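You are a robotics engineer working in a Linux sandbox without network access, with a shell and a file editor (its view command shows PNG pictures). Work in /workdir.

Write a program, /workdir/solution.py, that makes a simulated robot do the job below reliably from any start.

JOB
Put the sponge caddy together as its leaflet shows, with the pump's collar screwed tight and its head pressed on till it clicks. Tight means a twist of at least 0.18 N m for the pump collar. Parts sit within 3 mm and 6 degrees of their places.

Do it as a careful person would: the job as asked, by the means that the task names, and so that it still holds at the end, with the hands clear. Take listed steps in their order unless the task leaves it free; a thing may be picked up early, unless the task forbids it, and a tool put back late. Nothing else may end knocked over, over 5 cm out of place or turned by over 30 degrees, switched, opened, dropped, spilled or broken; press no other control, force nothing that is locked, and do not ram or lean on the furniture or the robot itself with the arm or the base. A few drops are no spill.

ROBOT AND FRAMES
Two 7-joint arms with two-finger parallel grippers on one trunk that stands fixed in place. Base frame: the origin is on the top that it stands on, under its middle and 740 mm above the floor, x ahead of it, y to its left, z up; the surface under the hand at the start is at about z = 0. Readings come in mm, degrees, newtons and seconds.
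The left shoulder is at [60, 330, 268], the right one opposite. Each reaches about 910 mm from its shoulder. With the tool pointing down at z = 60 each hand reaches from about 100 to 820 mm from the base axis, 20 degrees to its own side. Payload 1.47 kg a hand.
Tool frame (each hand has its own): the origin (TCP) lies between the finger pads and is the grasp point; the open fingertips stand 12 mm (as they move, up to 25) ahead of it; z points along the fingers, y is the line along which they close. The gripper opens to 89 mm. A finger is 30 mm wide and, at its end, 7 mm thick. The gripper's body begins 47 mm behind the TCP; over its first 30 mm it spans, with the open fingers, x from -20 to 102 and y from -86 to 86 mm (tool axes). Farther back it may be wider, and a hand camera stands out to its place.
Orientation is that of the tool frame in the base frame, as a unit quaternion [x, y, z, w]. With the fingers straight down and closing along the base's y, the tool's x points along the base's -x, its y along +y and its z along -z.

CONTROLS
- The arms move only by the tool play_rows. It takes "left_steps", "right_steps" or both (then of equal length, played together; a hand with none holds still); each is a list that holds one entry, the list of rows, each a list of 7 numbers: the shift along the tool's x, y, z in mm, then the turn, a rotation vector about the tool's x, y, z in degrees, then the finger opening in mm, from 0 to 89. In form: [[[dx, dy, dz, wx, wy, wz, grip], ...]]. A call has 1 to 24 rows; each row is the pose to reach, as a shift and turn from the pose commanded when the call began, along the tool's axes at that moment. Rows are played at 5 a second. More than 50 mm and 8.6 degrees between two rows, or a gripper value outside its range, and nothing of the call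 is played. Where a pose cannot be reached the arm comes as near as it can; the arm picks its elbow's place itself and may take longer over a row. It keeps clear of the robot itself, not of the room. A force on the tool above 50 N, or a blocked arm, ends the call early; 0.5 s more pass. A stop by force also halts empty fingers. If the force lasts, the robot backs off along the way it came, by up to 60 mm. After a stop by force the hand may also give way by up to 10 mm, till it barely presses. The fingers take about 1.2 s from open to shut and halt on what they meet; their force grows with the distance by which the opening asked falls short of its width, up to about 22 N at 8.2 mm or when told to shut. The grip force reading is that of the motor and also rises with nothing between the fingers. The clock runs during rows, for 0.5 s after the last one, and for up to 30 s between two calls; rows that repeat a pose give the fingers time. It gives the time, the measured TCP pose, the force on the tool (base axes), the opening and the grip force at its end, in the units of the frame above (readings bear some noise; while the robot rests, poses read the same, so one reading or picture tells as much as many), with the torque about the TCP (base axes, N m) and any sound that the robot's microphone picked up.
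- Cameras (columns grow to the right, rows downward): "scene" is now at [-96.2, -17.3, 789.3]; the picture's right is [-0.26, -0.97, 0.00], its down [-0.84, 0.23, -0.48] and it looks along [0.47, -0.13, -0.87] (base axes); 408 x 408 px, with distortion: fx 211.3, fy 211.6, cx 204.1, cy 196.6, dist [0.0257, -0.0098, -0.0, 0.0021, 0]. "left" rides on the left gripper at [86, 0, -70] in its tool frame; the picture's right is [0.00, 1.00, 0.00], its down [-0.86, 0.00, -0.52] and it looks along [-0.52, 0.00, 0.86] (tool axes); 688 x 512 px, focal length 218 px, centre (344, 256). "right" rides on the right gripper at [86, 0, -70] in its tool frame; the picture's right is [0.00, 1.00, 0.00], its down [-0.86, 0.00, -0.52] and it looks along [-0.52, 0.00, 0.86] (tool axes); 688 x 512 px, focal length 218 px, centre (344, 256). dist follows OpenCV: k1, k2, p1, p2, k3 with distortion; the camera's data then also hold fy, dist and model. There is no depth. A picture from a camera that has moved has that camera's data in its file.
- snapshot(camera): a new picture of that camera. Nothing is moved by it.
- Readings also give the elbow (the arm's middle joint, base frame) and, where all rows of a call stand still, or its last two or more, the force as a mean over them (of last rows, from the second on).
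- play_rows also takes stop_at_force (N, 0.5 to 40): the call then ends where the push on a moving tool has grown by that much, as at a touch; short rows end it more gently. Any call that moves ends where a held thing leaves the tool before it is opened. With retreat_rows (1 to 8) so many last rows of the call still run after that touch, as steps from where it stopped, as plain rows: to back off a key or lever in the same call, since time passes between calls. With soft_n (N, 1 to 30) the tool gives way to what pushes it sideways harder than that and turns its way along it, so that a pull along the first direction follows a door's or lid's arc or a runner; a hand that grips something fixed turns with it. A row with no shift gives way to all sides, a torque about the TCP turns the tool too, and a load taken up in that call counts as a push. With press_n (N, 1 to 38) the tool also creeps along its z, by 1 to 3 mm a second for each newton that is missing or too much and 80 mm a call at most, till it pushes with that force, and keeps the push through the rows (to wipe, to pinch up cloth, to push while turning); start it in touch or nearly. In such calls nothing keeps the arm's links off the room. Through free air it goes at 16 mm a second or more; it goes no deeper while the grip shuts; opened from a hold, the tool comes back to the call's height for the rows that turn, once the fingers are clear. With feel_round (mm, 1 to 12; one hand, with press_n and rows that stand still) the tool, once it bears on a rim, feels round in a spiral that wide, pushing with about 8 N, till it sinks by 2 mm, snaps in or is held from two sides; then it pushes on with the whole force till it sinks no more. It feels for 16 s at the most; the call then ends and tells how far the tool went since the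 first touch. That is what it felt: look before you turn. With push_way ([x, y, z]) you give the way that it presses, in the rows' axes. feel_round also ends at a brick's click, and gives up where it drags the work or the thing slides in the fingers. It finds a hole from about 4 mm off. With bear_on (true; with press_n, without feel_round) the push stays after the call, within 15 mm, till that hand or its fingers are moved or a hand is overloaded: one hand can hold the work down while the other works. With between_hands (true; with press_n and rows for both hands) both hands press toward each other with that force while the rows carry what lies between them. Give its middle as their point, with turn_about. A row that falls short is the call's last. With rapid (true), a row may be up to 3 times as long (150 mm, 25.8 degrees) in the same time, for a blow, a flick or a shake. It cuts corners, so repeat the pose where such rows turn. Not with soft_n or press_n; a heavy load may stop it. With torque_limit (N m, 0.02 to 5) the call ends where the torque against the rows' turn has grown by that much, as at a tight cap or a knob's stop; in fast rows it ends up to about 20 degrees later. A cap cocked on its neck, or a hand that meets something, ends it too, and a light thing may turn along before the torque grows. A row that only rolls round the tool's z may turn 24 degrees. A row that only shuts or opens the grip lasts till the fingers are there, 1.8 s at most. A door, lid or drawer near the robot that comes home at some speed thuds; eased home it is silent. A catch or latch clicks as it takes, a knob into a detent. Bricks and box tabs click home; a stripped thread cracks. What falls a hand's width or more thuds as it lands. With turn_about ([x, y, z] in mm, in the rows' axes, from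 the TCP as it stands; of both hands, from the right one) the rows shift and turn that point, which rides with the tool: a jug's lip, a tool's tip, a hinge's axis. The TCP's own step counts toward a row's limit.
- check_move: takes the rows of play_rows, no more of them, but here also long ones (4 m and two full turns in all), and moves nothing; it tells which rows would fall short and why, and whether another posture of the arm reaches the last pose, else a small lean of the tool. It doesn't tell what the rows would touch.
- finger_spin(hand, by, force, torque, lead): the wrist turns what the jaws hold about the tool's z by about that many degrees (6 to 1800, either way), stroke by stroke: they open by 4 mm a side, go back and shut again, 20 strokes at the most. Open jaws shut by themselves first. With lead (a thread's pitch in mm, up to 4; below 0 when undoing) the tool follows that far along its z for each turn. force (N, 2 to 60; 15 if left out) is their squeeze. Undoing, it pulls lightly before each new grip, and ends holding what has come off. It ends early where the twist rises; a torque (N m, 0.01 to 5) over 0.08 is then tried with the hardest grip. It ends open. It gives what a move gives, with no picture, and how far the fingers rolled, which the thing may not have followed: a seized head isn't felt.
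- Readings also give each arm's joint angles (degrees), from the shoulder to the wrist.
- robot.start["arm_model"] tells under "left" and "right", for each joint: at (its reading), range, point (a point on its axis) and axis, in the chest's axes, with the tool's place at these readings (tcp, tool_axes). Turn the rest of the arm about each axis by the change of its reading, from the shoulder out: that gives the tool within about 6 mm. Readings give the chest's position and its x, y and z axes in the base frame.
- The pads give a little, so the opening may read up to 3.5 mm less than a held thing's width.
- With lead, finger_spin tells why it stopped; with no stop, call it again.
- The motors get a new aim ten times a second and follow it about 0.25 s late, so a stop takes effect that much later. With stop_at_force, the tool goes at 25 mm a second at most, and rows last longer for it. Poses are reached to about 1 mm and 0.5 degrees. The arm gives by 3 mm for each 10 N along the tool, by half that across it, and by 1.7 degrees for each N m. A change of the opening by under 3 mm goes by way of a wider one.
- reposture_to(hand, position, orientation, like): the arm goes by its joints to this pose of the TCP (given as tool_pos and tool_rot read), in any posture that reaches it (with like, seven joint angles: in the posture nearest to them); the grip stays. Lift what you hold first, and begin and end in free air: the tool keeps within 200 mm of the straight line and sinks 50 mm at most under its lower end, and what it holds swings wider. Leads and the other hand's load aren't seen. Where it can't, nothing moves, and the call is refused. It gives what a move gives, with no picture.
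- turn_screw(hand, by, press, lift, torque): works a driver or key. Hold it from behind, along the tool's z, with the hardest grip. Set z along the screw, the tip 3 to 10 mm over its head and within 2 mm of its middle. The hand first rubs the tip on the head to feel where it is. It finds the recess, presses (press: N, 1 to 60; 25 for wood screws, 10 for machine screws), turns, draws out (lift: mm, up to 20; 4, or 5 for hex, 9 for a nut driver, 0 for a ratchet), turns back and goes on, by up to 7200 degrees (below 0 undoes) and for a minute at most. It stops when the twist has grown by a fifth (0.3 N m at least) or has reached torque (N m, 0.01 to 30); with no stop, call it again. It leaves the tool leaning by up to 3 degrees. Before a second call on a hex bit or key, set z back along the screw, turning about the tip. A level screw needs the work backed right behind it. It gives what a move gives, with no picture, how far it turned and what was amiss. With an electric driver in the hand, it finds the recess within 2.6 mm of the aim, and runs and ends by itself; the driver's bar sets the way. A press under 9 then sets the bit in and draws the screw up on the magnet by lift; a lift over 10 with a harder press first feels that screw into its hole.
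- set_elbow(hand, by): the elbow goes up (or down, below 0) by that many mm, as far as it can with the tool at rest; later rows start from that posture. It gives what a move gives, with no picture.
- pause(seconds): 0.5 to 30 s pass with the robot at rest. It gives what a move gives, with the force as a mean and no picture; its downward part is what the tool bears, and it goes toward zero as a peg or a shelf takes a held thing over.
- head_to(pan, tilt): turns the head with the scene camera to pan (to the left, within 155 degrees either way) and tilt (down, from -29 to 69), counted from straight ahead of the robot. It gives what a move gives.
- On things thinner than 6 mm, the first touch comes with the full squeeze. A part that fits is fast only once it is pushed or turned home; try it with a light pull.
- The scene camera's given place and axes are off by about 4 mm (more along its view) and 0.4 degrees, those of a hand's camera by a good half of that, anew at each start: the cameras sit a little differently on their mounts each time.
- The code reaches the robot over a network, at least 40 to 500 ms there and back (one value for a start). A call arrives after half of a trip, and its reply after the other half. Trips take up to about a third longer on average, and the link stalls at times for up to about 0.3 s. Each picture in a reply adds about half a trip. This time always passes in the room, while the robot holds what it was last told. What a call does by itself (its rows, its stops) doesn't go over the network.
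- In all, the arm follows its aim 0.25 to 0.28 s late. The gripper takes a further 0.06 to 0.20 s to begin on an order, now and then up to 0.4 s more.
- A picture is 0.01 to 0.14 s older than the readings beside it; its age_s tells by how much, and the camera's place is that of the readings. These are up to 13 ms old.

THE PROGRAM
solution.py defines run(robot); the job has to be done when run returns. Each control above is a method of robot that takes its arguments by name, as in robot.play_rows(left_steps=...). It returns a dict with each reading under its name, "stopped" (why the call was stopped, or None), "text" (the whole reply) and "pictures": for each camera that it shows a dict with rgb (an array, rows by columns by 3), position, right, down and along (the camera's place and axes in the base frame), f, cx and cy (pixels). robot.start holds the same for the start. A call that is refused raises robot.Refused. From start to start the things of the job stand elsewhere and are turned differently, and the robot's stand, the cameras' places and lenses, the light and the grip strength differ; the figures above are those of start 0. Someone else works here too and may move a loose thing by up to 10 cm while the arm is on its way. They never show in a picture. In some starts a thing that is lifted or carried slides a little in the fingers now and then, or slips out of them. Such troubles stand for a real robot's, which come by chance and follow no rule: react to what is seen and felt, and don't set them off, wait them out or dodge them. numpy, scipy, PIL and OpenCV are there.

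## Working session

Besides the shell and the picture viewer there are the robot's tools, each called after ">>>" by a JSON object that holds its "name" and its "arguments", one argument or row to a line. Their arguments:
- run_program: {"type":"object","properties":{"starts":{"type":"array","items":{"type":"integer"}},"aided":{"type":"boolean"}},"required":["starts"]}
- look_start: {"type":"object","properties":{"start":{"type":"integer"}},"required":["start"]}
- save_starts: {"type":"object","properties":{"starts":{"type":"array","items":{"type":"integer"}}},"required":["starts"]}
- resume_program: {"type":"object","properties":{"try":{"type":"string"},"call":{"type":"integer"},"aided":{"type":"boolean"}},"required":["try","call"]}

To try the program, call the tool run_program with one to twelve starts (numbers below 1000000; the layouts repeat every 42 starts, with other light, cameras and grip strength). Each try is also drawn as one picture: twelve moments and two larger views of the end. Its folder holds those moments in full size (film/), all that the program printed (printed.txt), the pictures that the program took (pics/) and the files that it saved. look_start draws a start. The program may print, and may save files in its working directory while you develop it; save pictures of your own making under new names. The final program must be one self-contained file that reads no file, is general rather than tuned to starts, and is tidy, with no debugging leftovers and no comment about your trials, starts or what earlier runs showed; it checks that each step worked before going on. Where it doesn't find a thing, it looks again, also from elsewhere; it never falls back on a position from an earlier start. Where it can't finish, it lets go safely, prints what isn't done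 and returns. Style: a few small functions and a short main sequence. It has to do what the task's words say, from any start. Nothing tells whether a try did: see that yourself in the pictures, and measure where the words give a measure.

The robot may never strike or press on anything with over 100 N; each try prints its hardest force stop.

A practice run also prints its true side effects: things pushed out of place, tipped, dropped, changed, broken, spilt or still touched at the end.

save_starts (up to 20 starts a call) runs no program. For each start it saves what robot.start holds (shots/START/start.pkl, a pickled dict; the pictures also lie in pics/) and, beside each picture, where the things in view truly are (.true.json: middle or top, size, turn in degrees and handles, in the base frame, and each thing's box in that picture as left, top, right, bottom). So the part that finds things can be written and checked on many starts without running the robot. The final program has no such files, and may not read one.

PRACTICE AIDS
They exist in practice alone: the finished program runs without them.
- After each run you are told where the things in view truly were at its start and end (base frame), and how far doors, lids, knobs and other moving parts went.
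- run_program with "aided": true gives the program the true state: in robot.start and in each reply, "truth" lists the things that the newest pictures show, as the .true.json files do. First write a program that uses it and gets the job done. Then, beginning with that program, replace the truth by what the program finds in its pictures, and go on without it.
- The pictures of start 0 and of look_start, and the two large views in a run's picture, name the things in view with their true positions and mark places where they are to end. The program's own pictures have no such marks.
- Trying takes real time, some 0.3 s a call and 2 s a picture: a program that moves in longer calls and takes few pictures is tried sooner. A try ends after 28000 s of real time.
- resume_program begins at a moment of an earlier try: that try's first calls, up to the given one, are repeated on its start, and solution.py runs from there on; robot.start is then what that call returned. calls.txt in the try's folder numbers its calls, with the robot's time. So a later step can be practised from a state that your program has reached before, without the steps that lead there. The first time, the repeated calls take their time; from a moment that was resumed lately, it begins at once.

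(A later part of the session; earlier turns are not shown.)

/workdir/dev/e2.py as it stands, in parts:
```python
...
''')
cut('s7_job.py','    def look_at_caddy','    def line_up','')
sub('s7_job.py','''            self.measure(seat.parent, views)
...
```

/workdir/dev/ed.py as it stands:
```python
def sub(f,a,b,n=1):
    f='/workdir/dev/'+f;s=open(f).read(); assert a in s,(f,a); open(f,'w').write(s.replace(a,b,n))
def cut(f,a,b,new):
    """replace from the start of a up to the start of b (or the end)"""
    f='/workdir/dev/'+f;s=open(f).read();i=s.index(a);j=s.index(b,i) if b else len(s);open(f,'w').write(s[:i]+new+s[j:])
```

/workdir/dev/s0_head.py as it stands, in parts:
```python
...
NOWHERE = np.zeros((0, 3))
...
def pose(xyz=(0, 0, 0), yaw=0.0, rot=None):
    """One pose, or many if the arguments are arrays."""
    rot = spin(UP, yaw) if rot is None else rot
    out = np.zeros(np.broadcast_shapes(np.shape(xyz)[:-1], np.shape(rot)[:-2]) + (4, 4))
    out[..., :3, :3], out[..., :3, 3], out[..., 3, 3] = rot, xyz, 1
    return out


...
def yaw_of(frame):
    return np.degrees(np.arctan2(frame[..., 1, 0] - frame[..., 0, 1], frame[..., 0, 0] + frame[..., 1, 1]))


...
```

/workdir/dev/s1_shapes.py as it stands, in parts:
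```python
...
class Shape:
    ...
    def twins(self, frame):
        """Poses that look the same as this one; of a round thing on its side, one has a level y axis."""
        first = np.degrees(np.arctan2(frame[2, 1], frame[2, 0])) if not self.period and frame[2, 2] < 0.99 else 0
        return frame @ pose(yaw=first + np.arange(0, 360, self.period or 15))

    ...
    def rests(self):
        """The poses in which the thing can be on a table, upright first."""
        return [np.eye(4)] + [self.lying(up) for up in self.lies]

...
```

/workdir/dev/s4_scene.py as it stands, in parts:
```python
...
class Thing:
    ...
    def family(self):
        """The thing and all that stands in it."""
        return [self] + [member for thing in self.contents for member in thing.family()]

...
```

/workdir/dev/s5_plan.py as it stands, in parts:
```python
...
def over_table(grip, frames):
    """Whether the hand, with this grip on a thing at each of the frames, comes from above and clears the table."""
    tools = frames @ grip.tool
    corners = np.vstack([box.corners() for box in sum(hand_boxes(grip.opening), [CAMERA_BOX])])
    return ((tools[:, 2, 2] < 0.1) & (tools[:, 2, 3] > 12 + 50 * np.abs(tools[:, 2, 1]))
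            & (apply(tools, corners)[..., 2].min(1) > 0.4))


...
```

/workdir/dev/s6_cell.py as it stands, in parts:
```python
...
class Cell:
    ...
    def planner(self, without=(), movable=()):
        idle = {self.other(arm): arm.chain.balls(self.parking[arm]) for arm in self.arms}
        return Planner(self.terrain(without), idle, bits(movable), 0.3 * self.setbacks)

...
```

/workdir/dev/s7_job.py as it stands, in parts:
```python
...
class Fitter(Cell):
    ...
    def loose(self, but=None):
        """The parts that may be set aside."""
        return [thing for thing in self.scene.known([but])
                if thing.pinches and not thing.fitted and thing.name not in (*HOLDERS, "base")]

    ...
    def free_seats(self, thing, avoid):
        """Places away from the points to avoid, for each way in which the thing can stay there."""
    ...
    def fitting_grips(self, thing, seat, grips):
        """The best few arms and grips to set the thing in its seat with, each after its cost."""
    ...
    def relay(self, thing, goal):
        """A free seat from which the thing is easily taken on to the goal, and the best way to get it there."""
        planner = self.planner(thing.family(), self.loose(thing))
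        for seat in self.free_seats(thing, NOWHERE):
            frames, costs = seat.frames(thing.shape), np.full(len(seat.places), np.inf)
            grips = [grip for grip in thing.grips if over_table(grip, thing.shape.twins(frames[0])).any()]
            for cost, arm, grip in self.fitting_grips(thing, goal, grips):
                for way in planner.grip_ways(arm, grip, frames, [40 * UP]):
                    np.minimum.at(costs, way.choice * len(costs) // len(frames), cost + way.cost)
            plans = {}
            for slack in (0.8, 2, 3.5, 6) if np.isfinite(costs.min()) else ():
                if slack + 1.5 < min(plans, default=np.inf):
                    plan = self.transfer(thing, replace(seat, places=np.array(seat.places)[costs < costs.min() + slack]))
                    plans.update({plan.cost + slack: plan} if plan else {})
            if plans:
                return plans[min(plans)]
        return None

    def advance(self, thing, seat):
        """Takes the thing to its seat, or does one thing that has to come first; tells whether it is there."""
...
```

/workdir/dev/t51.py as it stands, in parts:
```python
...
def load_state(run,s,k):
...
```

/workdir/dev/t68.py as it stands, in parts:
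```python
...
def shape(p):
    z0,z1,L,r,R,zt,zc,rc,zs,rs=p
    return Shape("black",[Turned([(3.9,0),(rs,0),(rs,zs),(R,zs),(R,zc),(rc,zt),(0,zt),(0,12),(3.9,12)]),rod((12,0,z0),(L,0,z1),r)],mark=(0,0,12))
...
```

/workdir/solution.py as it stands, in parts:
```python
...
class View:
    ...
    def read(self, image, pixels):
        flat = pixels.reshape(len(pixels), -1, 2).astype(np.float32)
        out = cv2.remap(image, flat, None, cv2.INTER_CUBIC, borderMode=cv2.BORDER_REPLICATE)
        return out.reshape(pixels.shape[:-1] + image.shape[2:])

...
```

```bash
cd /workdir/dev; python3 - <<'EOF'
from ed import *
sub('s7_job.py','''        planner = self.planner(thing.family(), self.loose(thing))
        for seat in self.free_seats(thing, NOWHERE):
            frames, costs = seat.frames(thing.shape), np.full(len(seat.places), np.inf)
            grips = [grip for grip in thing.grips if over_table(grip, thing.shape.twins(frames[0])).any()]
            for cost, arm, grip in self.fitting_grips(thing, goal, grips):
''','''        planner, twins = self.planner(thing.family(), self.loose(thing)), thing.shape.twins
        for seat in self.free_seats(thing, NOWHERE):
            frames, costs = seat.frames(thing.shape), np.full(len(seat.places), np.inf)
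            grips = [grip for grip in thing.grips if over_table(grip, twins(frames[0])).any()]
            if not any(over_table(grip, twins(thing.pose)).any() for grip in grips):
                continue
            for cost, arm, grip in self.fitting_grips(thing, goal, grips):
''')
EOF
cat > t74.py <<'EOF'
from t51 import *
name=sys.argv[1]
cell=load_state(45,129,121 if name=='head' else 100);th=cell.things[name];cell.left.robot.want=30
if name=='collar': cell.things['head'].pose=pose((400,-260,0));th.pose=pose((250,-200,0))@th.shape.rests[2]
seat=cell.seat(name)
for k in range(6):
    t=time.time()
    try: done=cell.advance(th,seat)
    except Failed as e: print('FAILED',e);done=False;cell.setbacks+=1
    up=th.pose[2,:3];print('>>',name,f'{time.time()-t:.0f}s',th.pose[:3,3].round(),up.round(2),flush=True)
    if done: break
    xy=th.pose[:3,3]*(1,1,0)
    if up[0]>0.99: th.pose=pose(xy,40)@th.shape.rests[1]
    elif up[2]>0.8: th.pose=pose(xy,yaw_of(th.pose))
EOF
(timeout 200 python3 t74.py head > /tmp/h.txt 2>&1 & timeout 200 python3 t74.py collar > /tmp/c.txt 2>&1; wait); grep -hv "gripped\|insert" /tmp/h.txt /tmp/c.txt | cut -c1-160; cat final.sh
```

```text
plan head table right grip 7.8 cost 13.0 (45, [48, 15, 0, 140, -32, 65, 162], 16) (45, [53, 13, 0, 136, -27, 71, -19], 0)
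set aside pot
plan pot table left grip 0.0 cost 0.6 (0, [66, 21, 0, 121, 0, 38, 5], 0) (0, [77, 7, 0, 142, 0, 31, 2], 0)
>> head 16s [ 310. -241.   21.] [-0.  0. -1.]
plan head table right grip 7.8 cost 10.5 (45, [48, 15, 0, 140, -32, 65, 162], 0) (45, [53, 13, 0, 136, -27, 71, -19], 0)
>> head 16s [ 301. -176.   22.] [ 1. -0.  0.]
plan head table left grip 5.0 cost 6.2 (9, [64, 31, 0, 113, -9, 28, -144], 0) (9, [65, 49, 0, 78, 3, 62, 18], 0)
>> head 21s [ 328. -234.   11.] [-0.25  0.96  0.16]
plan head table left grip 3.3 cost 5.9 (51, [69, 34, 0, 115, -132, 24, 150], 0) (30, [65, 40, 0, 93, -5, 76, -8], 0)
>> head 5s [290. -79.   0.] [0. 0. 1.]
plan head  left grip 0.0 cost 1.1 (0, [61, 20, 0, 129, 0, 31, -119], 0) (0, [43, -6, 0, 133, 0, 53, -158], 0)
click [ 0.  0. -5.] [0. 0. 0.] snap
>> head 1s [367.  47. 149.] [-0.   -0.01  1.  ]
plan collar table right grip 5.6 cost 12.1 (30, [13, -5, 0, 163, 37, 45, 27], 0) (60, [-20, 12, 35, 161, 67, 57, -167], 16)
set aside pot
plan pot table left grip 0.0 cost 0.6 (0, [66, 21, 0, 121, 0, 38, 5], 0) (0, [58, 11, 0, 137, 0, 32, -2], 0)
>> collar 15s [ 250. -200.   19.] [ 0.  0. -1.]
plan collar table right grip 5.6 cost 9.5 (30, [54, -3, 0, 161, -32, 47, -24], 0) (60, [-20, 12, 35, 161, 67, 57, -167], 0)
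>> collar 14s [208. -97.  24.] [1. 0. 0.]
plan collar table left grip 3.7 cost 5.7 (33, [47, 47, 35, 89, -24, 87, -55], 0) (45, [69, 31, 0, 143, 10, -39, -1], 0)
>> collar 48s [ 293. -169.    9.] [ 0.5  -0.    0.87]
plan collar  left grip 0.0 cost 0.3 (0, [65, 32, 0, 109, 0, 39, 5], 0) (0, [43, -3, 0, 136, -1, 47, 7], 0)
>> collar 1s [368.  50. 113.] [-0.   -0.01  1.  ]
cd /workdir/dev; cat s[0-9]_*.py | grep -v '# dbg$' > ${1:-../solution.py}
```

```bash
cd /workdir/dev; bash final.sh; cd ..; wc -l solution.py; python3 -m pyflakes solution.py 2>&1 | head; python3 -c "import ast;ast.parse(open('solution.py').read())"; grep -n "print(\|open(\|import " solution.py | cut -c1-140; awk 'length>125' solution.py | wc -l; sed -n 1,30p solution.py; python3 - <<'EOF'
import re,ast,collections
s=open('/workdir/solution.py').read();t=ast.parse(s)
names=[n.name for n in ast.walk(t) if isinstance(n,(ast.FunctionDef,ast.ClassDef))]+[x.id for n in t.body if isinstance(n,ast.Assign) for a in n.targets for x in ast.walk(a) if isinstance(x,ast.Name)]
print('unused',[n for n in set(names) if len(re.findall(r'\b'+n+r'\b',s))<2])
print('longest',sorted(((n.end_lineno-n.lineno+1,n.name) for n in ast.walk(t) if isinstance(n,ast.FunctionDef)),reverse=True)[:6])
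EOF
```

```text
2225 solution.py
python3.13: No module named pyflakes
7:from copy import copy
8:from dataclasses import dataclass, replace
9:from functools import cache, cached_property, partial
10:from itertools import product
12:import cv2
13:import numpy as np
14:from scipy import ndimage
15:from scipy.spatial.transform import Rotation
1513:        print(f"{trouble}; trying again")
2002:                    print(trouble)
2222:        print("The caddy is put together.")
2224:        print(f"Stopped: {trouble}. Not done: {', '.join(steps)}.")
8
"""Puts the sponge caddy together in the order of its leaflet.

The hand cameras find the parts by matching edge and colour models. Every move is checked against a
height map of the table before it is made. Each part is looked at again before it is gripped, in the
fingers, and in its place. Lengths are in mm and angles in degrees; a pose is a 4 x 4 matrix.
"""
from copy import copy
from dataclasses import dataclass, replace
from functools import cache, cached_property, partial
from itertools import product

import cv2
import numpy as np
from scipy import ndimage
from scipy.spatial.transform import Rotation

X, Y, Z = (1, 0, 0), (0, 1, 0), (0, 0, 1)
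UP = np.array(Z, float)
NOWHERE = np.zeros((0, 3))
CHANCE = np.random.default_rng(0)


class Failed(Exception):
    """A step did not work."""


class Refused(Failed):
    """The robot did not take a call."""


unused ['run']
longest [(31, 'make_things'), (30, 'put'), (30, 'measure'), (30, 'insert'), (25, 'recover'), (21, 'take_stock')]
```

```bash
cd /workdir; ls; wc -l solution.py; ls runs | tail -5; python3 -c "import ast;ast.parse(open('solution.py').read())"; grep -n "dbg\|open(" solution.py | head
```

```text
dev
pics
runs
shots
solution.py
start0
2225 solution.py
044_start128
045_start129
045_start130
045_start131
045_start132
```

>>> {"name": "run_program", "arguments": {
  "starts": [133,134,135,136]
}}

```text
start 133: the program ran to its end; ended at 795 s after 405 calls; force stops 0; side effects: none; picture: runs/046_start133/film.png
truly, at the start (base frame, mm): caddy base middle [372.0, -129.0, 27.0], turned 67.0 degrees; drip pan middle [202.0, -340.0, 11.0], turned 150.0 degrees; drain grid middle [359.0, -414.0, 16.0], turned -85.0 degrees; sponge divider middle [518.0, -413.0, 30.0], turned -88.0 degrees; soap flask middle [223.0, -145.0, 56.0], turned 115.0 degrees; pump unit middle [438.0, 81.0, 76.0], turned -99.0 degrees; brush pot middle [337.0, 66.0, 24.0], turned -120.0 degrees; knob brush middle [601.0, 94.0, 40.0], turned 61.0 degrees; rail bow middle [519.0, -227.0, 75.0], turned -95.0 degrees; pump collar middle [223.0, -15.0, 10.0], turned 17.0 degrees; pump head middle [321.0, -298.0, 11.0], turned 147.0 degrees; turned pump stand middle [438.0, 81.0, 50.0], turned -99.0 degrees; slotted block middle [518.0, -413.0, 11.0], turned -88.0 degrees; long drilled block middle [520.0, -227.0, 17.0], turned -95.0 degrees;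 leaflet middle [681.0, -208.0, 133.0], turned -89.0 degrees; scrap tray middle [305.0, 200.0, 11.0], turned 0.0 degrees
truly, at the end (base frame, mm): caddy base middle [370.0, -114.0, 27.0], turned 120.0 degrees; drip pan middle [390.0, -104.0, 19.0], turned 120.0 degrees; drain grid middle [370.0, -114.0, 42.0], turned -60.0 degrees; sponge divider middle [360.0, -94.0, 55.0], turned -60.0 degrees; soap flask middle [411.0, -185.0, 64.0], turned 125.0 degrees; pump unit middle [411.0, -185.0, 96.0], turned -120.0 degrees; brush pot middle [331.0, -43.0, 32.0], turned -73.0 degrees; knob brush middle [332.0, -42.0, 52.0], turned 91.0 degrees; rail bow middle [336.0, -134.0, 79.0], turned -60.0 degrees; pump collar middle [411.0, -185.0, 116.0], turned 4.0 degrees; pump head middle [405.0, -173.0, 160.0], turned 120.0 degrees
the rail does not sit right; trying again
the rail does not sit right; trying again
The caddy is put together.

start 134: the program ran to its end; ended at 930 s after 431 calls; force stops 0; side effects: none; picture: runs/046_start134/film.png
truly, at the start (base frame, mm): caddy base middle [351.0, -180.0, 27.0], turned -82.0 degrees; drip pan middle [318.0, -388.0, 11.0], turned -102.0 degrees; drain grid middle [126.0, -183.0, 16.0], turned -18.0 degrees; sponge divider middle [443.0, -396.0, 30.0], turned -68.0 degrees; soap flask middle [203.0, 124.0, 56.0], turned 73.0 degrees; pump unit middle [387.0, 82.0, 76.0], turned -109.0 degrees; brush pot middle [501.0, 162.0, 24.0], turned -55.0 degrees; knob brush middle [247.0, -211.0, 40.0], turned 93.0 degrees; rail bow middle [475.0, -159.0, 75.0], turned -94.0 degrees; pump collar middle [377.0, 172.0, 10.0], turned -101.0 degrees; pump head middle [204.0, 19.0, 11.0], turned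 -70.0 degrees; turned pump stand middle [387.0, 82.0, 50.0], turned -109.0 degrees; long drilled block middle [476.0, -159.0, 17.0], turned -94.0 degrees; slotted block middle [443.0, -396.0, 11.0], turned -68.0 degrees; leaflet middle [629.0, -145.0, 133.0], turned -90.0 degrees; scrap tray middle [255.0, 250.0, 11.0], turned 0.0 degrees
truly, at the end (base frame, mm): caddy base middle [364.0, -126.0, 27.0], turned -100.0 degrees; drip pan middle [342.0, -121.0, 19.0], turned -100.0 degrees; drain grid middle [364.0, -125.0, 42.0], turned -100.0 degrees; sponge divider middle [359.0, -147.0, 55.0], turned 80.0 degrees; soap flask middle [378.0, -46.0, 64.0], turned 43.0 degrees; pump unit middle [378.0, -45.0, 96.0], turned -123.0 degrees; brush pot middle [350.0, -205.0, 32.0], turned -156.0 degrees; knob brush middle [350.0, -207.0, 52.0], turned 106.0 degrees; rail bow middle [404.0, -132.0, 79.0], turned -100.0 degrees; pump collar middle [378.0, -46.0, 116.0], turned -137.0 degrees; pump head middle [376.0, -59.0, 160.0], turned -100.0 degrees
the pan slipped out of the fingers; trying again
The caddy is put together.

start 135: the program ran to its end; ended at 776 s after 410 calls; force stops 0; side effects: none; picture: runs/046_start135/film.png
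truly, at the start (base frame, mm): caddy base middle [352.0, -226.0, 27.0], turned 129.0 degrees; drip pan middle [284.0, -454.0, 11.0], turned -6.0 degrees; drain grid middle [421.0, -418.0, 16.0], turned -93.0 degrees; sponge divider middle [523.0, -428.0, 30.0], turned -73.0 degrees; soap flask middle [260.0, -37.0, 56.0], turned -168.0 degrees; pump unit middle [538.0, -47.0, 76.0], turned -89.0 degrees; brush pot middle [388.0, -6.0, 24.0], turned -70.0 degrees; knob brush middle [522.0, 76.0, 40.0], turned 51.0 degrees; rail bow middle [517.0, -225.0, 75.0], turned -89.0 degrees; pump collar middle [175.0, -122.0, 10.0], turned -171.0 degrees; pump head middle [162.0, -23.0, 11.0], turned -149.0 degrees; slotted block middle [523.0, -428.0, 11.0], turned -73.0 degrees; turned pump stand middle [538.0, -47.0, 50.0], turned -89.0 degrees; scrap tray middle [305.0, 150.0, 11.0], turned 0.0 degrees; long drilled block middle [518.0, -225.0, 17.0], turned -89.0 degrees; leaflet middle [684.0, -260.0, 133.0], turned -91.0 degrees
truly, at the end (base frame, mm): caddy base middle [333.0, -166.0, 27.0], turned 160.0 degrees; drip pan middle [341.0, -144.0, 19.0], turned 160.0 degrees; drain grid middle [334.0, -165.0, 42.0], turned -20.0 degrees; sponge divider middle [312.0, -158.0, 55.0], turned -20.0 degrees; soap flask middle [409.0, -193.0, 64.0], turned -160.0 degrees; pump unit middle [409.0, -193.0, 96.0], turned -91.0 degrees; brush pot middle [256.0, -138.0, 32.0], turned 145.0 degrees; knob brush middle [257.0, -139.0, 52.0], turned 15.0 degrees; rail bow middle [320.0, -201.0, 79.0], turned -20.0 degrees; pump collar middle [409.0, -193.0, 116.0], turned -137.0 degrees; pump head middle [396.0, -188.0, 160.0], turned 160.0 degrees
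the base is no longer where it was; trying again
the rail does not sit right; trying again
The caddy is put together.

start 136: the program ran to its end; ended at 881 s after 451 calls; force stops 0; side effects: none; picture: runs/046_start136/film.png
truly, at the start (base frame, mm): caddy base middle [412.0, -383.0, 27.0], turned -83.0 degrees; drip pan middle [126.0, -475.0, 11.0], turned 156.0 degrees; drain grid middle [348.0, -613.0, 16.0], turned -68.0 degrees; sponge divider middle [515.0, -614.0, 30.0], turned -98.0 degrees; soap flask middle [294.0, -363.0, 56.0], turned -105.0 degrees; pump unit middle [547.0, -154.0, 76.0], turned -93.0 degrees; brush pot middle [391.0, -122.0, 24.0], turned -87.0 degrees; knob brush middle [218.0, -225.0, 40.0], turned -3.0 degrees; rail bow middle [524.0, -410.0, 75.0], turned -90.0 degrees; pump collar middle [277.0, -462.0, 10.0], turned -177.0 degrees; pump head middle [244.0, -89.0, 11.0], turned 167.0 degrees; turned pump stand middle [547.0, -154.0, 50.0], turned -93.0 degrees; scrap tray middle [305.0, 0.0, 11.0], turned 0.0 degrees; leaflet middle [664.0, 185.0, 133.0], turned -90.0 degrees; tap handle middle [485.0, 248.0, 17.0], turned -90.0 degrees
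truly, at the end (base frame, mm): caddy base middle [370.0, -173.0, 27.0], turned 20.0 degrees; drip pan middle [378.0, -195.0, 19.0], turned 20.0 degrees; drain grid middle [371.0, -173.0, 42.0], turned 20.0 degrees; sponge divider middle [391.0, -167.0, 55.0], turned 19.0 degrees; soap flask middle [293.0, -201.0, 64.0], turned -65.0 degrees; pump unit middle [294.0, -201.0, 96.0], turned -91.0 degrees; brush pot middle [447.0, -146.0, 32.0], turned -25.0 degrees; knob brush middle [447.0, -146.0, 52.0], turned -93.0 degrees; rail bow middle [357.0, -136.0, 79.0], turned 20.0 degrees; pump collar middle [293.0, -201.0, 116.0], turned -128.0 degrees; pump head middle [306.0, -197.0, 160.0], turned 21.0 degrees
the pan slipped out of the fingers; trying again
The caddy is put together.
```

```bash
cd /workdir; ls runs/046_start133; cat runs/046_*/printed.txt; cat dev/brief.sh
```

```text
calls.txt
film
film.png
pics
printed.txt
solution.py
the rail does not sit right; trying again
the rail does not sit right; trying again
The caddy is put together.
the pan slipped out of the fingers; trying again
The caddy is put together.
the base is no longer where it was; trying again
the rail does not sit right; trying again
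The caddy is put together.
the pan slipped out of the fingers; trying again
The caddy is put together.
grep -vE '^\[[0-9]+\]  track.*[^N]$|^search|^calibrated|^checkpoint|^site|^  stroke|^\s*$|^\.\.\.|^    [a-z]+ 0\.|^\[[0-9]+\]    |^  File|^    (self|return|~|cell|raise|if|r=)|^ +[~^]' /workdir/runs/$1*/printed.txt | cut -c1-${2:-170}
```

```bash
cd /workdir; cat > dev/judge.py <<'EOF'
import re, sys, math
for line in sys.stdin:
    if 'at the end' not in line: continue
    d = {m[0].strip(): ([float(x) for x in m[1].split(',')], float(m[2])) for m in re.findall(r'([a-z ]+) middle \[([^\]]+)\], turned ([-0-9.]+)', line.split('mm):')[1])}
    b, a = d['caddy base']; c, s = math.cos(math.radians(a)), math.sin(math.radians(a))
    out = []
    for k, (p, t) in d.items():
        if k == 'caddy base': continue
        dx, dy = p[0]-b[0], p[1]-b[1]
        out.append('%s (%.1f %.1f z%.0f a%.0f)' % (k.split()[-1], c*dx+s*dy, -s*dx+c*dy, p[2], (t-a+180) % 360-180))
    print('; '.join(out))
EOF
python3 dev/judge.py <<'EOF'
truly, at the end (base frame, mm): caddy base middle [370.0, -114.0, 27.0], turned 120.0 degrees; drip pan middle [390.0, -104.0, 19.0], turned 120.0 degrees; drain grid middle [370.0, -114.0, 42.0], turned -60.0 degrees; sponge divider middle [360.0, -94.0, 55.0], turned -60.0 degrees; soap flask middle [411.0, -185.0, 64.0], turned 125.0 degrees; pump unit middle [411.0, -185.0, 96.0], turned -120.0 degrees; brush pot middle [331.0, -43.0, 32.0], turned -73.0 degrees; knob brush middle [332.0, -42.0, 52.0], turned 91.0 degrees; rail bow middle [336.0, -134.0, 79.0], turned -60.0 degrees; pump collar middle [411.0, -185.0, 116.0], turned 4.0 degrees; pump head middle [405.0, -173.0, 160.0], turned 120.0 degrees
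truly, at the end (base frame, mm): caddy base middle [364.0, -126.0, 27.0], turned -100.0 degrees; drip pan middle [342.0, -121.0, 19.0], turned -100.0 degrees; drain grid middle [364.0, -125.0, 42.0], turned -100.0 degrees; sponge divider middle [359.0, -147.0, 55.0], turned 80.0 degrees; soap flask middle [378.0, -46.0, 64.0], turned 43.0 degrees; pump unit middle [378.0, -45.0, 96.0], turned -123.0 degrees; brush pot middle [350.0, -205.0, 32.0], turned -156.0 degrees; knob brush middle [350.0, -207.0, 52.0], turned 106.0 degrees; rail bow middle [404.0, -132.0, 79.0], turned -100.0 degrees; pump collar middle [378.0, -46.0, 116.0], turned -137.0 degrees; pump head middle [376.0, -59.0, 160.0], turned -100.0 degrees
truly, at the end (base frame, mm): caddy base middle [333.0, -166.0, 27.0], turned 160.0 degrees; drip pan middle [341.0, -144.0, 19.0], turned 160.0 degrees; drain grid middle [334.0, -165.0, 42.0], turned -20.0 degrees; sponge divider middle [312.0, -158.0, 55.0], turned -20.0 degrees; soap flask middle [409.0, -193.0, 64.0], turned -160.0 degrees; pump unit middle [409.0, -193.0, 96.0], turned -91.0 degrees; brush pot middle [256.0, -138.0, 32.0], turned 145.0 degrees; knob brush middle [257.0, -139.0, 52.0], turned 15.0 degrees; rail bow middle [320.0, -201.0, 79.0], turned -20.0 degrees; pump collar middle [409.0, -193.0, 116.0], turned -137.0 degrees; pump head middle [396.0, -188.0, 160.0], turned 160.0 degrees
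truly, at the end (base frame, mm): caddy base middle [370.0, -173.0, 27.0], turned 20.0 degrees; drip pan middle [378.0, -195.0, 19.0], turned 20.0 degrees; drain grid middle [371.0, -173.0, 42.0], turned 20.0 degrees; sponge divider middle [391.0, -167.0, 55.0], turned 19.0 degrees; soap flask middle [293.0, -201.0, 64.0], turned -65.0 degrees; pump unit middle [294.0, -201.0, 96.0], turned -91.0 degrees; brush pot middle [447.0, -146.0, 32.0], turned -25.0 degrees; knob brush middle [447.0, -146.0, 52.0], turned -93.0 degrees; rail bow middle [357.0, -136.0, 79.0], turned 20.0 degrees; pump collar middle [293.0, -201.0, 116.0], turned -128.0 degrees; pump head middle [306.0, -197.0, 160.0], turned 21.0 degrees
EOF
grep -n -i "click\|twist" runs/046_start133/calls.txt | tail -5; head -5 runs/046_start133/calls.txt
```

```text
pan (-1.3 -22.3 z19 a0); grid (0.0 -0.0 z42 a-180); divider (22.3 -1.3 z55 a-180); flask (-82.0 -0.0 z64 a5); unit (-82.0 -0.0 z96 a120); pot (81.0 -1.7 z32 a167); brush (81.4 -3.1 z52 a-29); bow (-0.3 39.4 z79 a-180); collar (-82.0 -0.0 z116 a-116); head (-68.6 -0.8 z160 a0)
pan (-1.1 -22.5 z19 a0); grid (-1.0 -0.2 z42 a0); divider (21.5 -1.3 z55 a-180); flask (-81.2 -0.1 z64 a143); unit (-82.2 -0.3 z96 a-23); pot (80.2 -0.1 z32 a-56); brush (82.2 0.3 z52 a-154); bow (-1.0 40.4 z79 a0); collar (-81.2 -0.1 z116 a-37); head (-68.1 0.2 z160 a0)
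pan (0.0 -23.4 z19 a0); grid (-0.6 -1.3 z42 a-180); divider (22.5 -0.3 z55 a-180); flask (-80.7 -0.6 z64 a40); unit (-80.7 -0.6 z96 a109); pot (81.9 0.0 z32 a-15); brush (80.7 0.6 z52 a-145); bow (0.2 37.3 z79 a-180); collar (-80.7 -0.6 z116 a63); head (-66.7 -0.9 z160 a0)
pan (-0.0 -23.4 z19 a0); grid (0.9 -0.3 z42 a0); divider (21.8 -1.5 z55 a-1); flask (-81.9 0.0 z64 a-85); unit (-81.0 -0.3 z96 a-111); pot (81.6 -1.0 z32 a-45); brush (81.6 -1.0 z52 a-113); bow (0.4 39.2 z79 a0); collar (-81.9 0.0 z116 a-148); head (-68.3 -0.7 z160 a1)
1 0.2 s snapshot
2 0.6 s snapshot
3 5.2 s reposture_to
4 7.6 s reposture_to
5 9.0 s play_rows
```

>>> {"name": "run_program", "arguments": {
  "starts": [137,138,139,140]
}}

```text
start 137: the program ran to its end; ended at 910 s after 528 calls; force stops 0; side effects: none; picture: runs/047_start137/film.png
truly, at the start (base frame, mm): caddy base middle [246.0, -388.0, 27.0], turned 180.0 degrees; drip pan middle [151.0, -572.0, 11.0], turned 31.0 degrees; drain grid middle [308.0, -557.0, 16.0], turned -146.0 degrees; sponge divider middle [420.0, -495.0, 30.0], turned -90.0 degrees; soap flask middle [231.0, -202.0, 56.0], turned 78.0 degrees; pump unit middle [375.0, -136.0, 76.0], turned -117.0 degrees; brush pot middle [378.0, 45.0, 24.0], turned 66.0 degrees; knob brush middle [336.0, -55.0, 40.0], turned -171.0 degrees; rail bow middle [423.0, -321.0, 75.0], turned -85.0 degrees; pump collar middle [273.0, -1.0, 10.0], turned 109.0 degrees; pump head middle [108.0, -114.0, 11.0], turned -124.0 degrees; slotted block middle [420.0, -495.0, 11.0], turned -90.0 degrees; turned pump stand middle [375.0, -136.0, 50.0], turned -117.0 degrees; long drilled block middle [424.0, -321.0, 17.0], turned -85.0 degrees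; leaflet middle [579.0, -295.0, 133.0], turned -90.0 degrees; scrap tray middle [205.0, 100.0, 11.0], turned 0.0 degrees
truly, at the end (base frame, mm): caddy base middle [231.0, -154.0, 27.0], turned 139.0 degrees; drip pan middle [246.0, -137.0, 19.0], turned 139.0 degrees; drain grid middle [232.0, -153.0, 42.0], turned 139.0 degrees; sponge divider middle [215.0, -139.0, 55.0], turned -41.0 degrees; soap flask middle [293.0, -207.0, 64.0], turned -81.0 degrees; pump unit middle [294.0, -207.0, 96.0], turned -140.0 degrees; brush pot middle [171.0, -100.0, 32.0], turned 145.0 degrees; knob brush middle [172.0, -98.0, 52.0], turned -146.0 degrees; rail bow middle [206.0, -184.0, 79.0], turned -41.0 degrees; pump collar middle [293.0, -207.0, 116.0], turned 73.0 degrees; pump head middle [283.0, -199.0, 160.0], turned 138.0 degrees
the base was let go where it touched the table; trying again
the grid slipped out of the fingers; trying again
The caddy is put together.

start 138: the program ran to its end; ended at 824 s after 451 calls; force stops 0; side effects: none; picture: runs/047_start138/film.png
truly, at the start (base frame, mm): caddy base middle [400.0, -158.0, 27.0], turned -97.0 degrees; drip pan middle [355.0, -431.0, 11.0], turned 84.0 degrees; drain grid middle [233.0, -289.0, 16.0], turned 64.0 degrees; sponge divider middle [507.0, -376.0, 30.0], turned -70.0 degrees; soap flask middle [406.0, 62.0, 56.0], turned 91.0 degrees; pump unit middle [485.0, 23.0, 76.0], turned -105.0 degrees; brush pot middle [205.0, -165.0, 24.0], turned 133.0 degrees; knob brush middle [282.0, -52.0, 40.0], turned -112.0 degrees; rail bow middle [527.0, -181.0, 75.0], turned -94.0 degrees; pump collar middle [660.0, 73.0, 10.0], turned -108.0 degrees; pump head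 middle [123.0, -93.0, 11.0], turned 13.0 degrees; turned pump stand middle [485.0, 23.0, 50.0], turned -105.0 degrees; leaflet middle [679.0, -195.0, 133.0], turned -90.0 degrees; long drilled block middle [528.0, -181.0, 17.0], turned -94.0 degrees; slotted block middle [507.0, -376.0, 11.0], turned -70.0 degrees; scrap tray middle [305.0, 200.0, 11.0], turned 0.0 degrees
truly, at the end (base frame, mm): caddy base middle [400.0, -158.0, 27.0], turned -98.0 degrees; drip pan middle [377.0, -155.0, 19.0], turned -98.0 degrees; drain grid middle [400.0, -159.0, 42.0], turned -98.0 degrees; sponge divider middle [397.0, -180.0, 55.0], turned 82.0 degrees; soap flask middle [410.0, -78.0, 64.0], turned 95.0 degrees; pump unit middle [410.0, -78.0, 96.0], turned -108.0 degrees; brush pot middle [389.0, -239.0, 32.0], turned 15.0 degrees; knob brush middle [390.0, -238.0, 52.0], turned -144.0 degrees; rail bow middle [439.0, -163.0, 79.0], turned -98.0 degrees; pump collar middle [410.0, -78.0, 116.0], turned 71.0 degrees; pump head middle [408.0, -91.0, 160.0], turned -97.0 degrees
the rail does not sit right; trying again
The caddy is put together.

start 139: the program ran to its end; ended at 771 s after 390 calls; force stops 0; side effects: none; picture: runs/047_start139/film.png
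truly, at the start (base frame, mm): caddy base middle [225.0, -176.0, 27.0], turned 57.0 degrees; drip pan middle [228.0, -410.0, 11.0], turned -44.0 degrees; drain grid middle [483.0, -471.0, 16.0], turned -40.0 degrees; sponge divider middle [417.0, -361.0, 30.0], turned -80.0 degrees; soap flask middle [387.0, -282.0, 56.0], turned 76.0 degrees; pump unit middle [430.0, 5.0, 76.0], turned -119.0 degrees; brush pot middle [426.0, -162.0, 24.0], turned 138.0 degrees; knob brush middle [323.0, 104.0, 40.0], turned -158.0 degrees; rail bow middle [521.0, -198.0, 75.0], turned -90.0 degrees; pump collar middle [191.0, 44.0, 10.0], turned -173.0 degrees; pump head middle [301.0, 11.0, 11.0], turned 103.0 degrees; slotted block middle [417.0, -361.0, 11.0], turned -80.0 degrees; turned pump stand middle [430.0, 5.0, 50.0], turned -119.0 degrees; long drilled block middle [522.0, -198.0, 17.0], turned -90.0 degrees; leaflet middle [678.0, -229.0, 133.0], turned -90.0 degrees; scrap tray middle [305.0, 200.0, 11.0], turned 0.0 degrees
truly, at the end (base frame, mm): caddy base middle [271.0, -51.0, 27.0], turned 20.0 degrees; drip pan middle [279.0, -74.0, 19.0], turned 20.0 degrees; drain grid middle [273.0, -52.0, 42.0], turned 20.0 degrees; sponge divider middle [292.0, -44.0, 55.0], turned 20.0 degrees; soap flask middle [196.0, -80.0, 64.0], turned 131.0 degrees; pump unit middle [195.0, -79.0, 96.0], turned -145.0 degrees; brush pot middle [348.0, -25.0, 32.0], turned -157.0 degrees; knob brush middle [348.0, -26.0, 52.0], turned -174.0 degrees; rail bow middle [258.0, -15.0, 79.0], turned 20.0 degrees; pump collar middle [196.0, -80.0, 116.0], turned -138.0 degrees; pump head middle [207.0, -75.0, 160.0], turned 20.0 degrees
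The caddy is put together.

start 140: the program ran to its end; ended at 757 s after 398 calls; force stops 0; side effects: none; picture: runs/047_start140/film.png
truly, at the start (base frame, mm): caddy base middle [326.0, -212.0, 27.0], turned -1.0 degrees; drip pan middle [222.0, -385.0, 11.0], turned 130.0 degrees; drain grid middle [415.0, -466.0, 16.0], turned -73.0 degrees; sponge divider middle [527.0, -404.0, 30.0], turned -98.0 degrees; soap flask middle [387.0, -82.0, 56.0], turned 87.0 degrees; pump unit middle [502.0, 44.0, 76.0], turned -67.0 degrees; brush pot middle [346.0, 30.0, 24.0], turned -138.0 degrees; knob brush middle [84.0, -83.0, 40.0], turned -42.0 degrees; rail bow middle [524.0, -210.0, 75.0], turned -90.0 degrees; pump collar middle [241.0, -35.0, 10.0], turned 28.0 degrees; pump head middle [425.0, 52.0, 11.0], turned 82.0 degrees; slotted block middle [527.0, -404.0, 11.0], turned -98.0 degrees; long drilled block middle [525.0, -210.0, 17.0], turned -90.0 degrees; turned pump stand middle [502.0, 44.0, 50.0], turned -67.0 degrees; leaflet middle [683.0, -182.0, 133.0], turned -91.0 degrees; scrap tray middle [305.0, 200.0, 11.0], turned 0.0 degrees
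truly, at the end (base frame, mm): caddy base middle [329.0, -93.0, 27.0], turned 20.0 degrees; drip pan middle [338.0, -115.0, 19.0], turned 20.0 degrees; drain grid middle [330.0, -94.0, 42.0], turned 20.0 degrees; sponge divider middle [350.0, -86.0, 55.0], turned -160.0 degrees; soap flask middle [254.0, -122.0, 64.0], turned 64.0 degrees; pump unit middle [254.0, -122.0, 96.0], turned -103.0 degrees; brush pot middle [407.0, -67.0, 32.0], turned -83.0 degrees; knob brush middle [408.0, -66.0, 52.0], turned -32.0 degrees; rail bow middle [316.0, -56.0, 79.0], turned 20.0 degrees; pump collar middle [254.0, -122.0, 116.0], turned -9.0 degrees; pump head middle [266.0, -118.0, 160.0], turned 20.0 degrees
The caddy is put together.
```

```bash
cd /workdir; python3 dev/judge.py <<'EOF'
truly, at the end (base frame, mm): caddy base middle [231.0, -154.0, 27.0], turned 139.0 degrees; drip pan middle [246.0, -137.0, 19.0], turned 139.0 degrees; drain grid middle [232.0, -153.0, 42.0], turned 139.0 degrees; sponge divider middle [215.0, -139.0, 55.0], turned -41.0 degrees; soap flask middle [293.0, -207.0, 64.0], turned -81.0 degrees; pump unit middle [294.0, -207.0, 96.0], turned -140.0 degrees; brush pot middle [171.0, -100.0, 32.0], turned 145.0 degrees; knob brush middle [172.0, -98.0, 52.0], turned -146.0 degrees; rail bow middle [206.0, -184.0, 79.0], turned -41.0 degrees; pump collar middle [293.0, -207.0, 116.0], turned 73.0 degrees; pump head middle [283.0, -199.0, 160.0], turned 138.0 degrees
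truly, at the end (base frame, mm): caddy base middle [400.0, -158.0, 27.0], turned -98.0 degrees; drip pan middle [377.0, -155.0, 19.0], turned -98.0 degrees; drain grid middle [400.0, -159.0, 42.0], turned -98.0 degrees; sponge divider middle [397.0, -180.0, 55.0], turned 82.0 degrees; soap flask middle [410.0, -78.0, 64.0], turned 95.0 degrees; pump unit middle [410.0, -78.0, 96.0], turned -108.0 degrees; brush pot middle [389.0, -239.0, 32.0], turned 15.0 degrees; knob brush middle [390.0, -238.0, 52.0], turned -144.0 degrees; rail bow middle [439.0, -163.0, 79.0], turned -98.0 degrees; pump collar middle [410.0, -78.0, 116.0], turned 71.0 degrees; pump head middle [408.0, -91.0, 160.0], turned -97.0 degrees
truly, at the end (base frame, mm): caddy base middle [271.0, -51.0, 27.0], turned 20.0 degrees; drip pan middle [279.0, -74.0, 19.0], turned 20.0 degrees; drain grid middle [273.0, -52.0, 42.0], turned 20.0 degrees; sponge divider middle [292.0, -44.0, 55.0], turned 20.0 degrees; soap flask middle [196.0, -80.0, 64.0], turned 131.0 degrees; pump unit middle [195.0, -79.0, 96.0], turned -145.0 degrees; brush pot middle [348.0, -25.0, 32.0], turned -157.0 degrees; knob brush middle [348.0, -26.0, 52.0], turned -174.0 degrees; rail bow middle [258.0, -15.0, 79.0], turned 20.0 degrees; pump collar middle [196.0, -80.0, 116.0], turned -138.0 degrees; pump head middle [207.0, -75.0, 160.0], turned 20.0 degrees
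truly, at the end (base frame, mm): caddy base middle [329.0, -93.0, 27.0], turned 20.0 degrees; drip pan middle [338.0, -115.0, 19.0], turned 20.0 degrees; drain grid middle [330.0, -94.0, 42.0], turned 20.0 degrees; sponge divider middle [350.0, -86.0, 55.0], turned -160.0 degrees; soap flask middle [254.0, -122.0, 64.0], turned 64.0 degrees; pump unit middle [254.0, -122.0, 96.0], turned -103.0 degrees; brush pot middle [407.0, -67.0, 32.0], turned -83.0 degrees; knob brush middle [408.0, -66.0, 52.0], turned -32.0 degrees; rail bow middle [316.0, -56.0, 79.0], turned 20.0 degrees; pump collar middle [254.0, -122.0, 116.0], turned -9.0 degrees; pump head middle [266.0, -118.0, 160.0], turned 20.0 degrees
EOF
```

```text
pan (-0.2 -22.7 z19 a0); grid (-0.1 -1.4 z42 a0); divider (21.9 -0.8 z55 a-180); flask (-81.6 -0.7 z64 a140); unit (-82.3 -1.3 z96 a81); pot (80.7 -1.4 z32 a6); brush (81.3 -3.6 z52 a75); bow (-0.8 39.0 z79 a-180); collar (-81.6 -0.7 z116 a-66); head (-68.8 -0.2 z160 a-1)
pan (0.2 -23.2 z19 a0); grid (1.0 0.1 z42 a0); divider (22.2 0.1 z55 a-180); flask (-80.6 -1.2 z64 a-167); unit (-80.6 -1.2 z96 a-10); pot (81.7 0.4 z32 a113); brush (80.6 1.2 z52 a-46); bow (-0.5 39.3 z79 a0); collar (-80.6 -1.2 z116 a169); head (-67.5 -1.4 z160 a1)
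pan (-0.3 -24.3 z19 a0); grid (1.5 -1.6 z42 a0); divider (22.1 -0.6 z55 a0); flask (-80.4 -1.6 z64 a111); unit (-81.0 -0.3 z96 a-165); pot (81.2 -1.9 z32 a-177); brush (80.9 -2.8 z52 a166); bow (0.1 38.3 z79 a0); collar (-80.4 -1.6 z116 a-158); head (-68.3 -0.7 z160 a0)
pan (0.9 -23.8 z19 a0); grid (0.6 -1.3 z42 a0); divider (22.1 -0.6 z55 a-180); flask (-80.4 -1.6 z64 a44); unit (-80.4 -1.6 z96 a-123); pot (82.2 -2.2 z32 a-103); brush (83.5 -1.6 z52 a-52); bow (0.4 39.2 z79 a0); collar (-80.4 -1.6 z116 a-29); head (-67.8 -1.9 z160 a0)
```

>>> {"name": "run_program", "arguments": {
  "starts": [141,142]
}}

```text
start 141: the program ran to its end; ended at 771 s after 425 calls; force stops 0; side effects: none; picture: runs/048_start141/film.png
truly, at the start (base frame, mm): caddy base middle [382.0, -188.0, 27.0], turned -85.0 degrees; drip pan middle [227.0, -415.0, 11.0], turned 18.0 degrees; drain grid middle [395.0, -374.0, 16.0], turned 3.0 degrees; sponge divider middle [556.0, -415.0, 30.0], turned -92.0 degrees; soap flask middle [225.0, -237.0, 56.0], turned -125.0 degrees; pump unit middle [430.0, 36.0, 76.0], turned -122.0 degrees; brush pot middle [182.0, -55.0, 24.0], turned -91.0 degrees; knob brush middle [133.0, -184.0, 40.0], turned -140.0 degrees; rail bow middle [512.0, -219.0, 75.0], turned -96.0 degrees; pump collar middle [419.0, 173.0, 10.0], turned 84.0 degrees; pump head middle [98.0, -25.0, 11.0], turned 64.0 degrees; turned pump stand middle [430.0, 36.0, 50.0], turned -122.0 degrees; leaflet middle [683.0, -154.0, 133.0], turned -91.0 degrees; long drilled block middle [512.0, -219.0, 17.0], turned -96.0 degrees; scrap tray middle [305.0, 200.0, 11.0], turned 0.0 degrees; slotted block middle [556.0, -415.0, 11.0], turned -92.0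 degrees
truly, at the end (base frame, mm): caddy base middle [388.0, -173.0, 27.0], turned -101.0 degrees; drip pan middle [366.0, -169.0, 19.0], turned -101.0 degrees; drain grid middle [386.0, -172.0, 42.0], turned -101.0 degrees; sponge divider middle [382.0, -194.0, 55.0], turned 79.0 degrees; soap flask middle [402.0, -93.0, 64.0], turned -114.0 degrees; pump unit middle [402.0, -94.0, 96.0], turned -142.0 degrees; brush pot middle [371.0, -253.0, 32.0], turned -136.0 degrees; knob brush middle [371.0, -252.0, 52.0], turned -158.0 degrees; rail bow middle [426.0, -181.0, 79.0], turned -101.0 degrees; pump collar middle [402.0, -93.0, 116.0], turned 33.0 degrees; pump head middle [399.0, -107.0, 160.0], turned -102.0 degrees
the fingers met something at the collar; trying again
The caddy is put together.

start 142: the program ran to its end; ended at 800 s after 407 calls; force stops 0; side effects: none; picture: runs/048_start142/film.png
truly, at the start (base frame, mm): caddy base middle [406.0, -181.0, 27.0], turned -102.0 degrees; drip pan middle [208.0, -347.0, 11.0], turned 159.0 degrees; drain grid middle [365.0, -443.0, 16.0], turned -2.0 degrees; sponge divider middle [521.0, -446.0, 30.0], turned -120.0 degrees; soap flask middle [270.0, 37.0, 56.0], turned 147.0 degrees; pump unit middle [471.0, 46.0, 76.0], turned -84.0 degrees; brush pot middle [508.0, 179.0, 24.0], turned -50.0 degrees; knob brush middle [275.0, -151.0, 40.0], turned 9.0 degrees; rail bow middle [529.0, -201.0, 75.0], turned -93.0 degrees; pump collar middle [616.0, 55.0, 10.0], turned 157.0 degrees; pump head middle [187.0, -42.0, 11.0], turned 75.0 degrees; turned pump stand middle [471.0, 46.0, 50.0], turned -84.0 degrees; long drilled block middle [530.0, -201.0, 17.0],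 turned -93.0 degrees; leaflet middle [685.0, -201.0, 133.0], turned -91.0 degrees; scrap tray middle [305.0, 200.0, 11.0], turned 0.0 degrees; slotted block middle [521.0, -446.0, 11.0], turned -120.0 degrees
truly, at the end (base frame, mm): caddy base middle [407.0, -181.0, 27.0], turned -101.0 degrees; drip pan middle [385.0, -177.0, 19.0], turned -101.0 degrees; drain grid middle [406.0, -182.0, 42.0], turned 78.0 degrees; sponge divider middle [402.0, -203.0, 55.0], turned 79.0 degrees; soap flask middle [422.0, -102.0, 64.0], turned -72.0 degrees; pump unit middle [423.0, -103.0, 96.0], turned -94.0 degrees; brush pot middle [390.0, -261.0, 32.0], turned -135.0 degrees; knob brush middle [389.0, -261.0, 52.0], turned 19.0 degrees; rail bow middle [443.0, -189.0, 79.0], turned -101.0 degrees; pump collar middle [422.0, -102.0, 116.0], turned 50.0 degrees; pump head middle [420.0, -116.0, 160.0], turned -101.0 degrees
the flask slipped out of the fingers; trying again
the rail does not sit right; trying again
The caddy is put together.
```

```bash
cd /workdir; python3 dev/judge.py <<'EOF'
truly, at the end (base frame, mm): caddy base middle [388.0, -173.0, 27.0], turned -101.0 degrees; drip pan middle [366.0, -169.0, 19.0], turned -101.0 degrees; drain grid middle [386.0, -172.0, 42.0], turned -101.0 degrees; sponge divider middle [382.0, -194.0, 55.0], turned 79.0 degrees; soap flask middle [402.0, -93.0, 64.0], turned -114.0 degrees; pump unit middle [402.0, -94.0, 96.0], turned -142.0 degrees; brush pot middle [371.0, -253.0, 32.0], turned -136.0 degrees; knob brush middle [371.0, -252.0, 52.0], turned -158.0 degrees; rail bow middle [426.0, -181.0, 79.0], turned -101.0 degrees; pump collar middle [402.0, -93.0, 116.0], turned 33.0 degrees; pump head middle [399.0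, -107.0, 160.0], turned -102.0 degrees
truly, at the end (base frame, mm): caddy base middle [407.0, -181.0, 27.0], turned -101.0 degrees; drip pan middle [385.0, -177.0, 19.0], turned -101.0 degrees; drain grid middle [406.0, -182.0, 42.0], turned 78.0 degrees; sponge divider middle [402.0, -203.0, 55.0], turned 79.0 degrees; soap flask middle [422.0, -102.0, 64.0], turned -72.0 degrees; pump unit middle [423.0, -103.0, 96.0], turned -94.0 degrees; brush pot middle [390.0, -261.0, 32.0], turned -135.0 degrees; knob brush middle [389.0, -261.0, 52.0], turned 19.0 degrees; rail bow middle [443.0, -189.0, 79.0], turned -101.0 degrees; pump collar middle [422.0, -102.0, 116.0], turned 50.0 degrees; pump head middle [420.0, -116.0, 160.0], turned -101.0 degrees
EOF
grep -n -i "brush" solution.py | head -40; ls runs/047_start137/film | head -20
```

```text
pan (0.3 -22.4 z19 a0); grid (-0.6 -2.2 z42 a0); divider (21.8 -1.9 z55 a-180); flask (-81.2 -1.5 z64 a-13); unit (-80.2 -1.3 z96 a-41); pot (81.8 -1.4 z32 a-35); brush (80.8 -1.6 z52 a-57); bow (0.6 38.8 z79 a0); collar (-81.2 -1.5 z116 a134); head (-66.9 -1.8 z160 a-1)
pan (0.3 -22.4 z19 a0); grid (1.2 -0.8 z42 a179); divider (22.5 -0.7 z55 a-180); flask (-80.4 -0.3 z64 a29); unit (-79.6 0.8 z96 a7); pot (81.8 -1.4 z32 a-34); brush (82.0 -2.4 z52 a120); bow (1.0 36.9 z79 a0); collar (-80.4 -0.3 z116 a151); head (-66.3 0.4 z160 a0)
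407:BRUSH = Shape("wood bristle", [Turned([(0, 0), (19.6, 0), (19, 25.5), (20.4, 25.5), (20.4, 36), (11, 44), (10.6, 50),
1431:        Thing("brush", BRUSH, [Pinch((0, 0, 67), Y, 31, (18, 12, 4)), spare((0, 0, 31), Y, 41, 6)]),
2037:    "brush": ("pot", (0, 0, 4.3), [48 * UP]),
00_0s.png
01_28s.png
02_86s.png
03_140s.png
04_177s.png
05_229s.png
06_306s.png
07_382s.png
08_473s.png
09_584s.png
10_761s.png
11_910s.png
```

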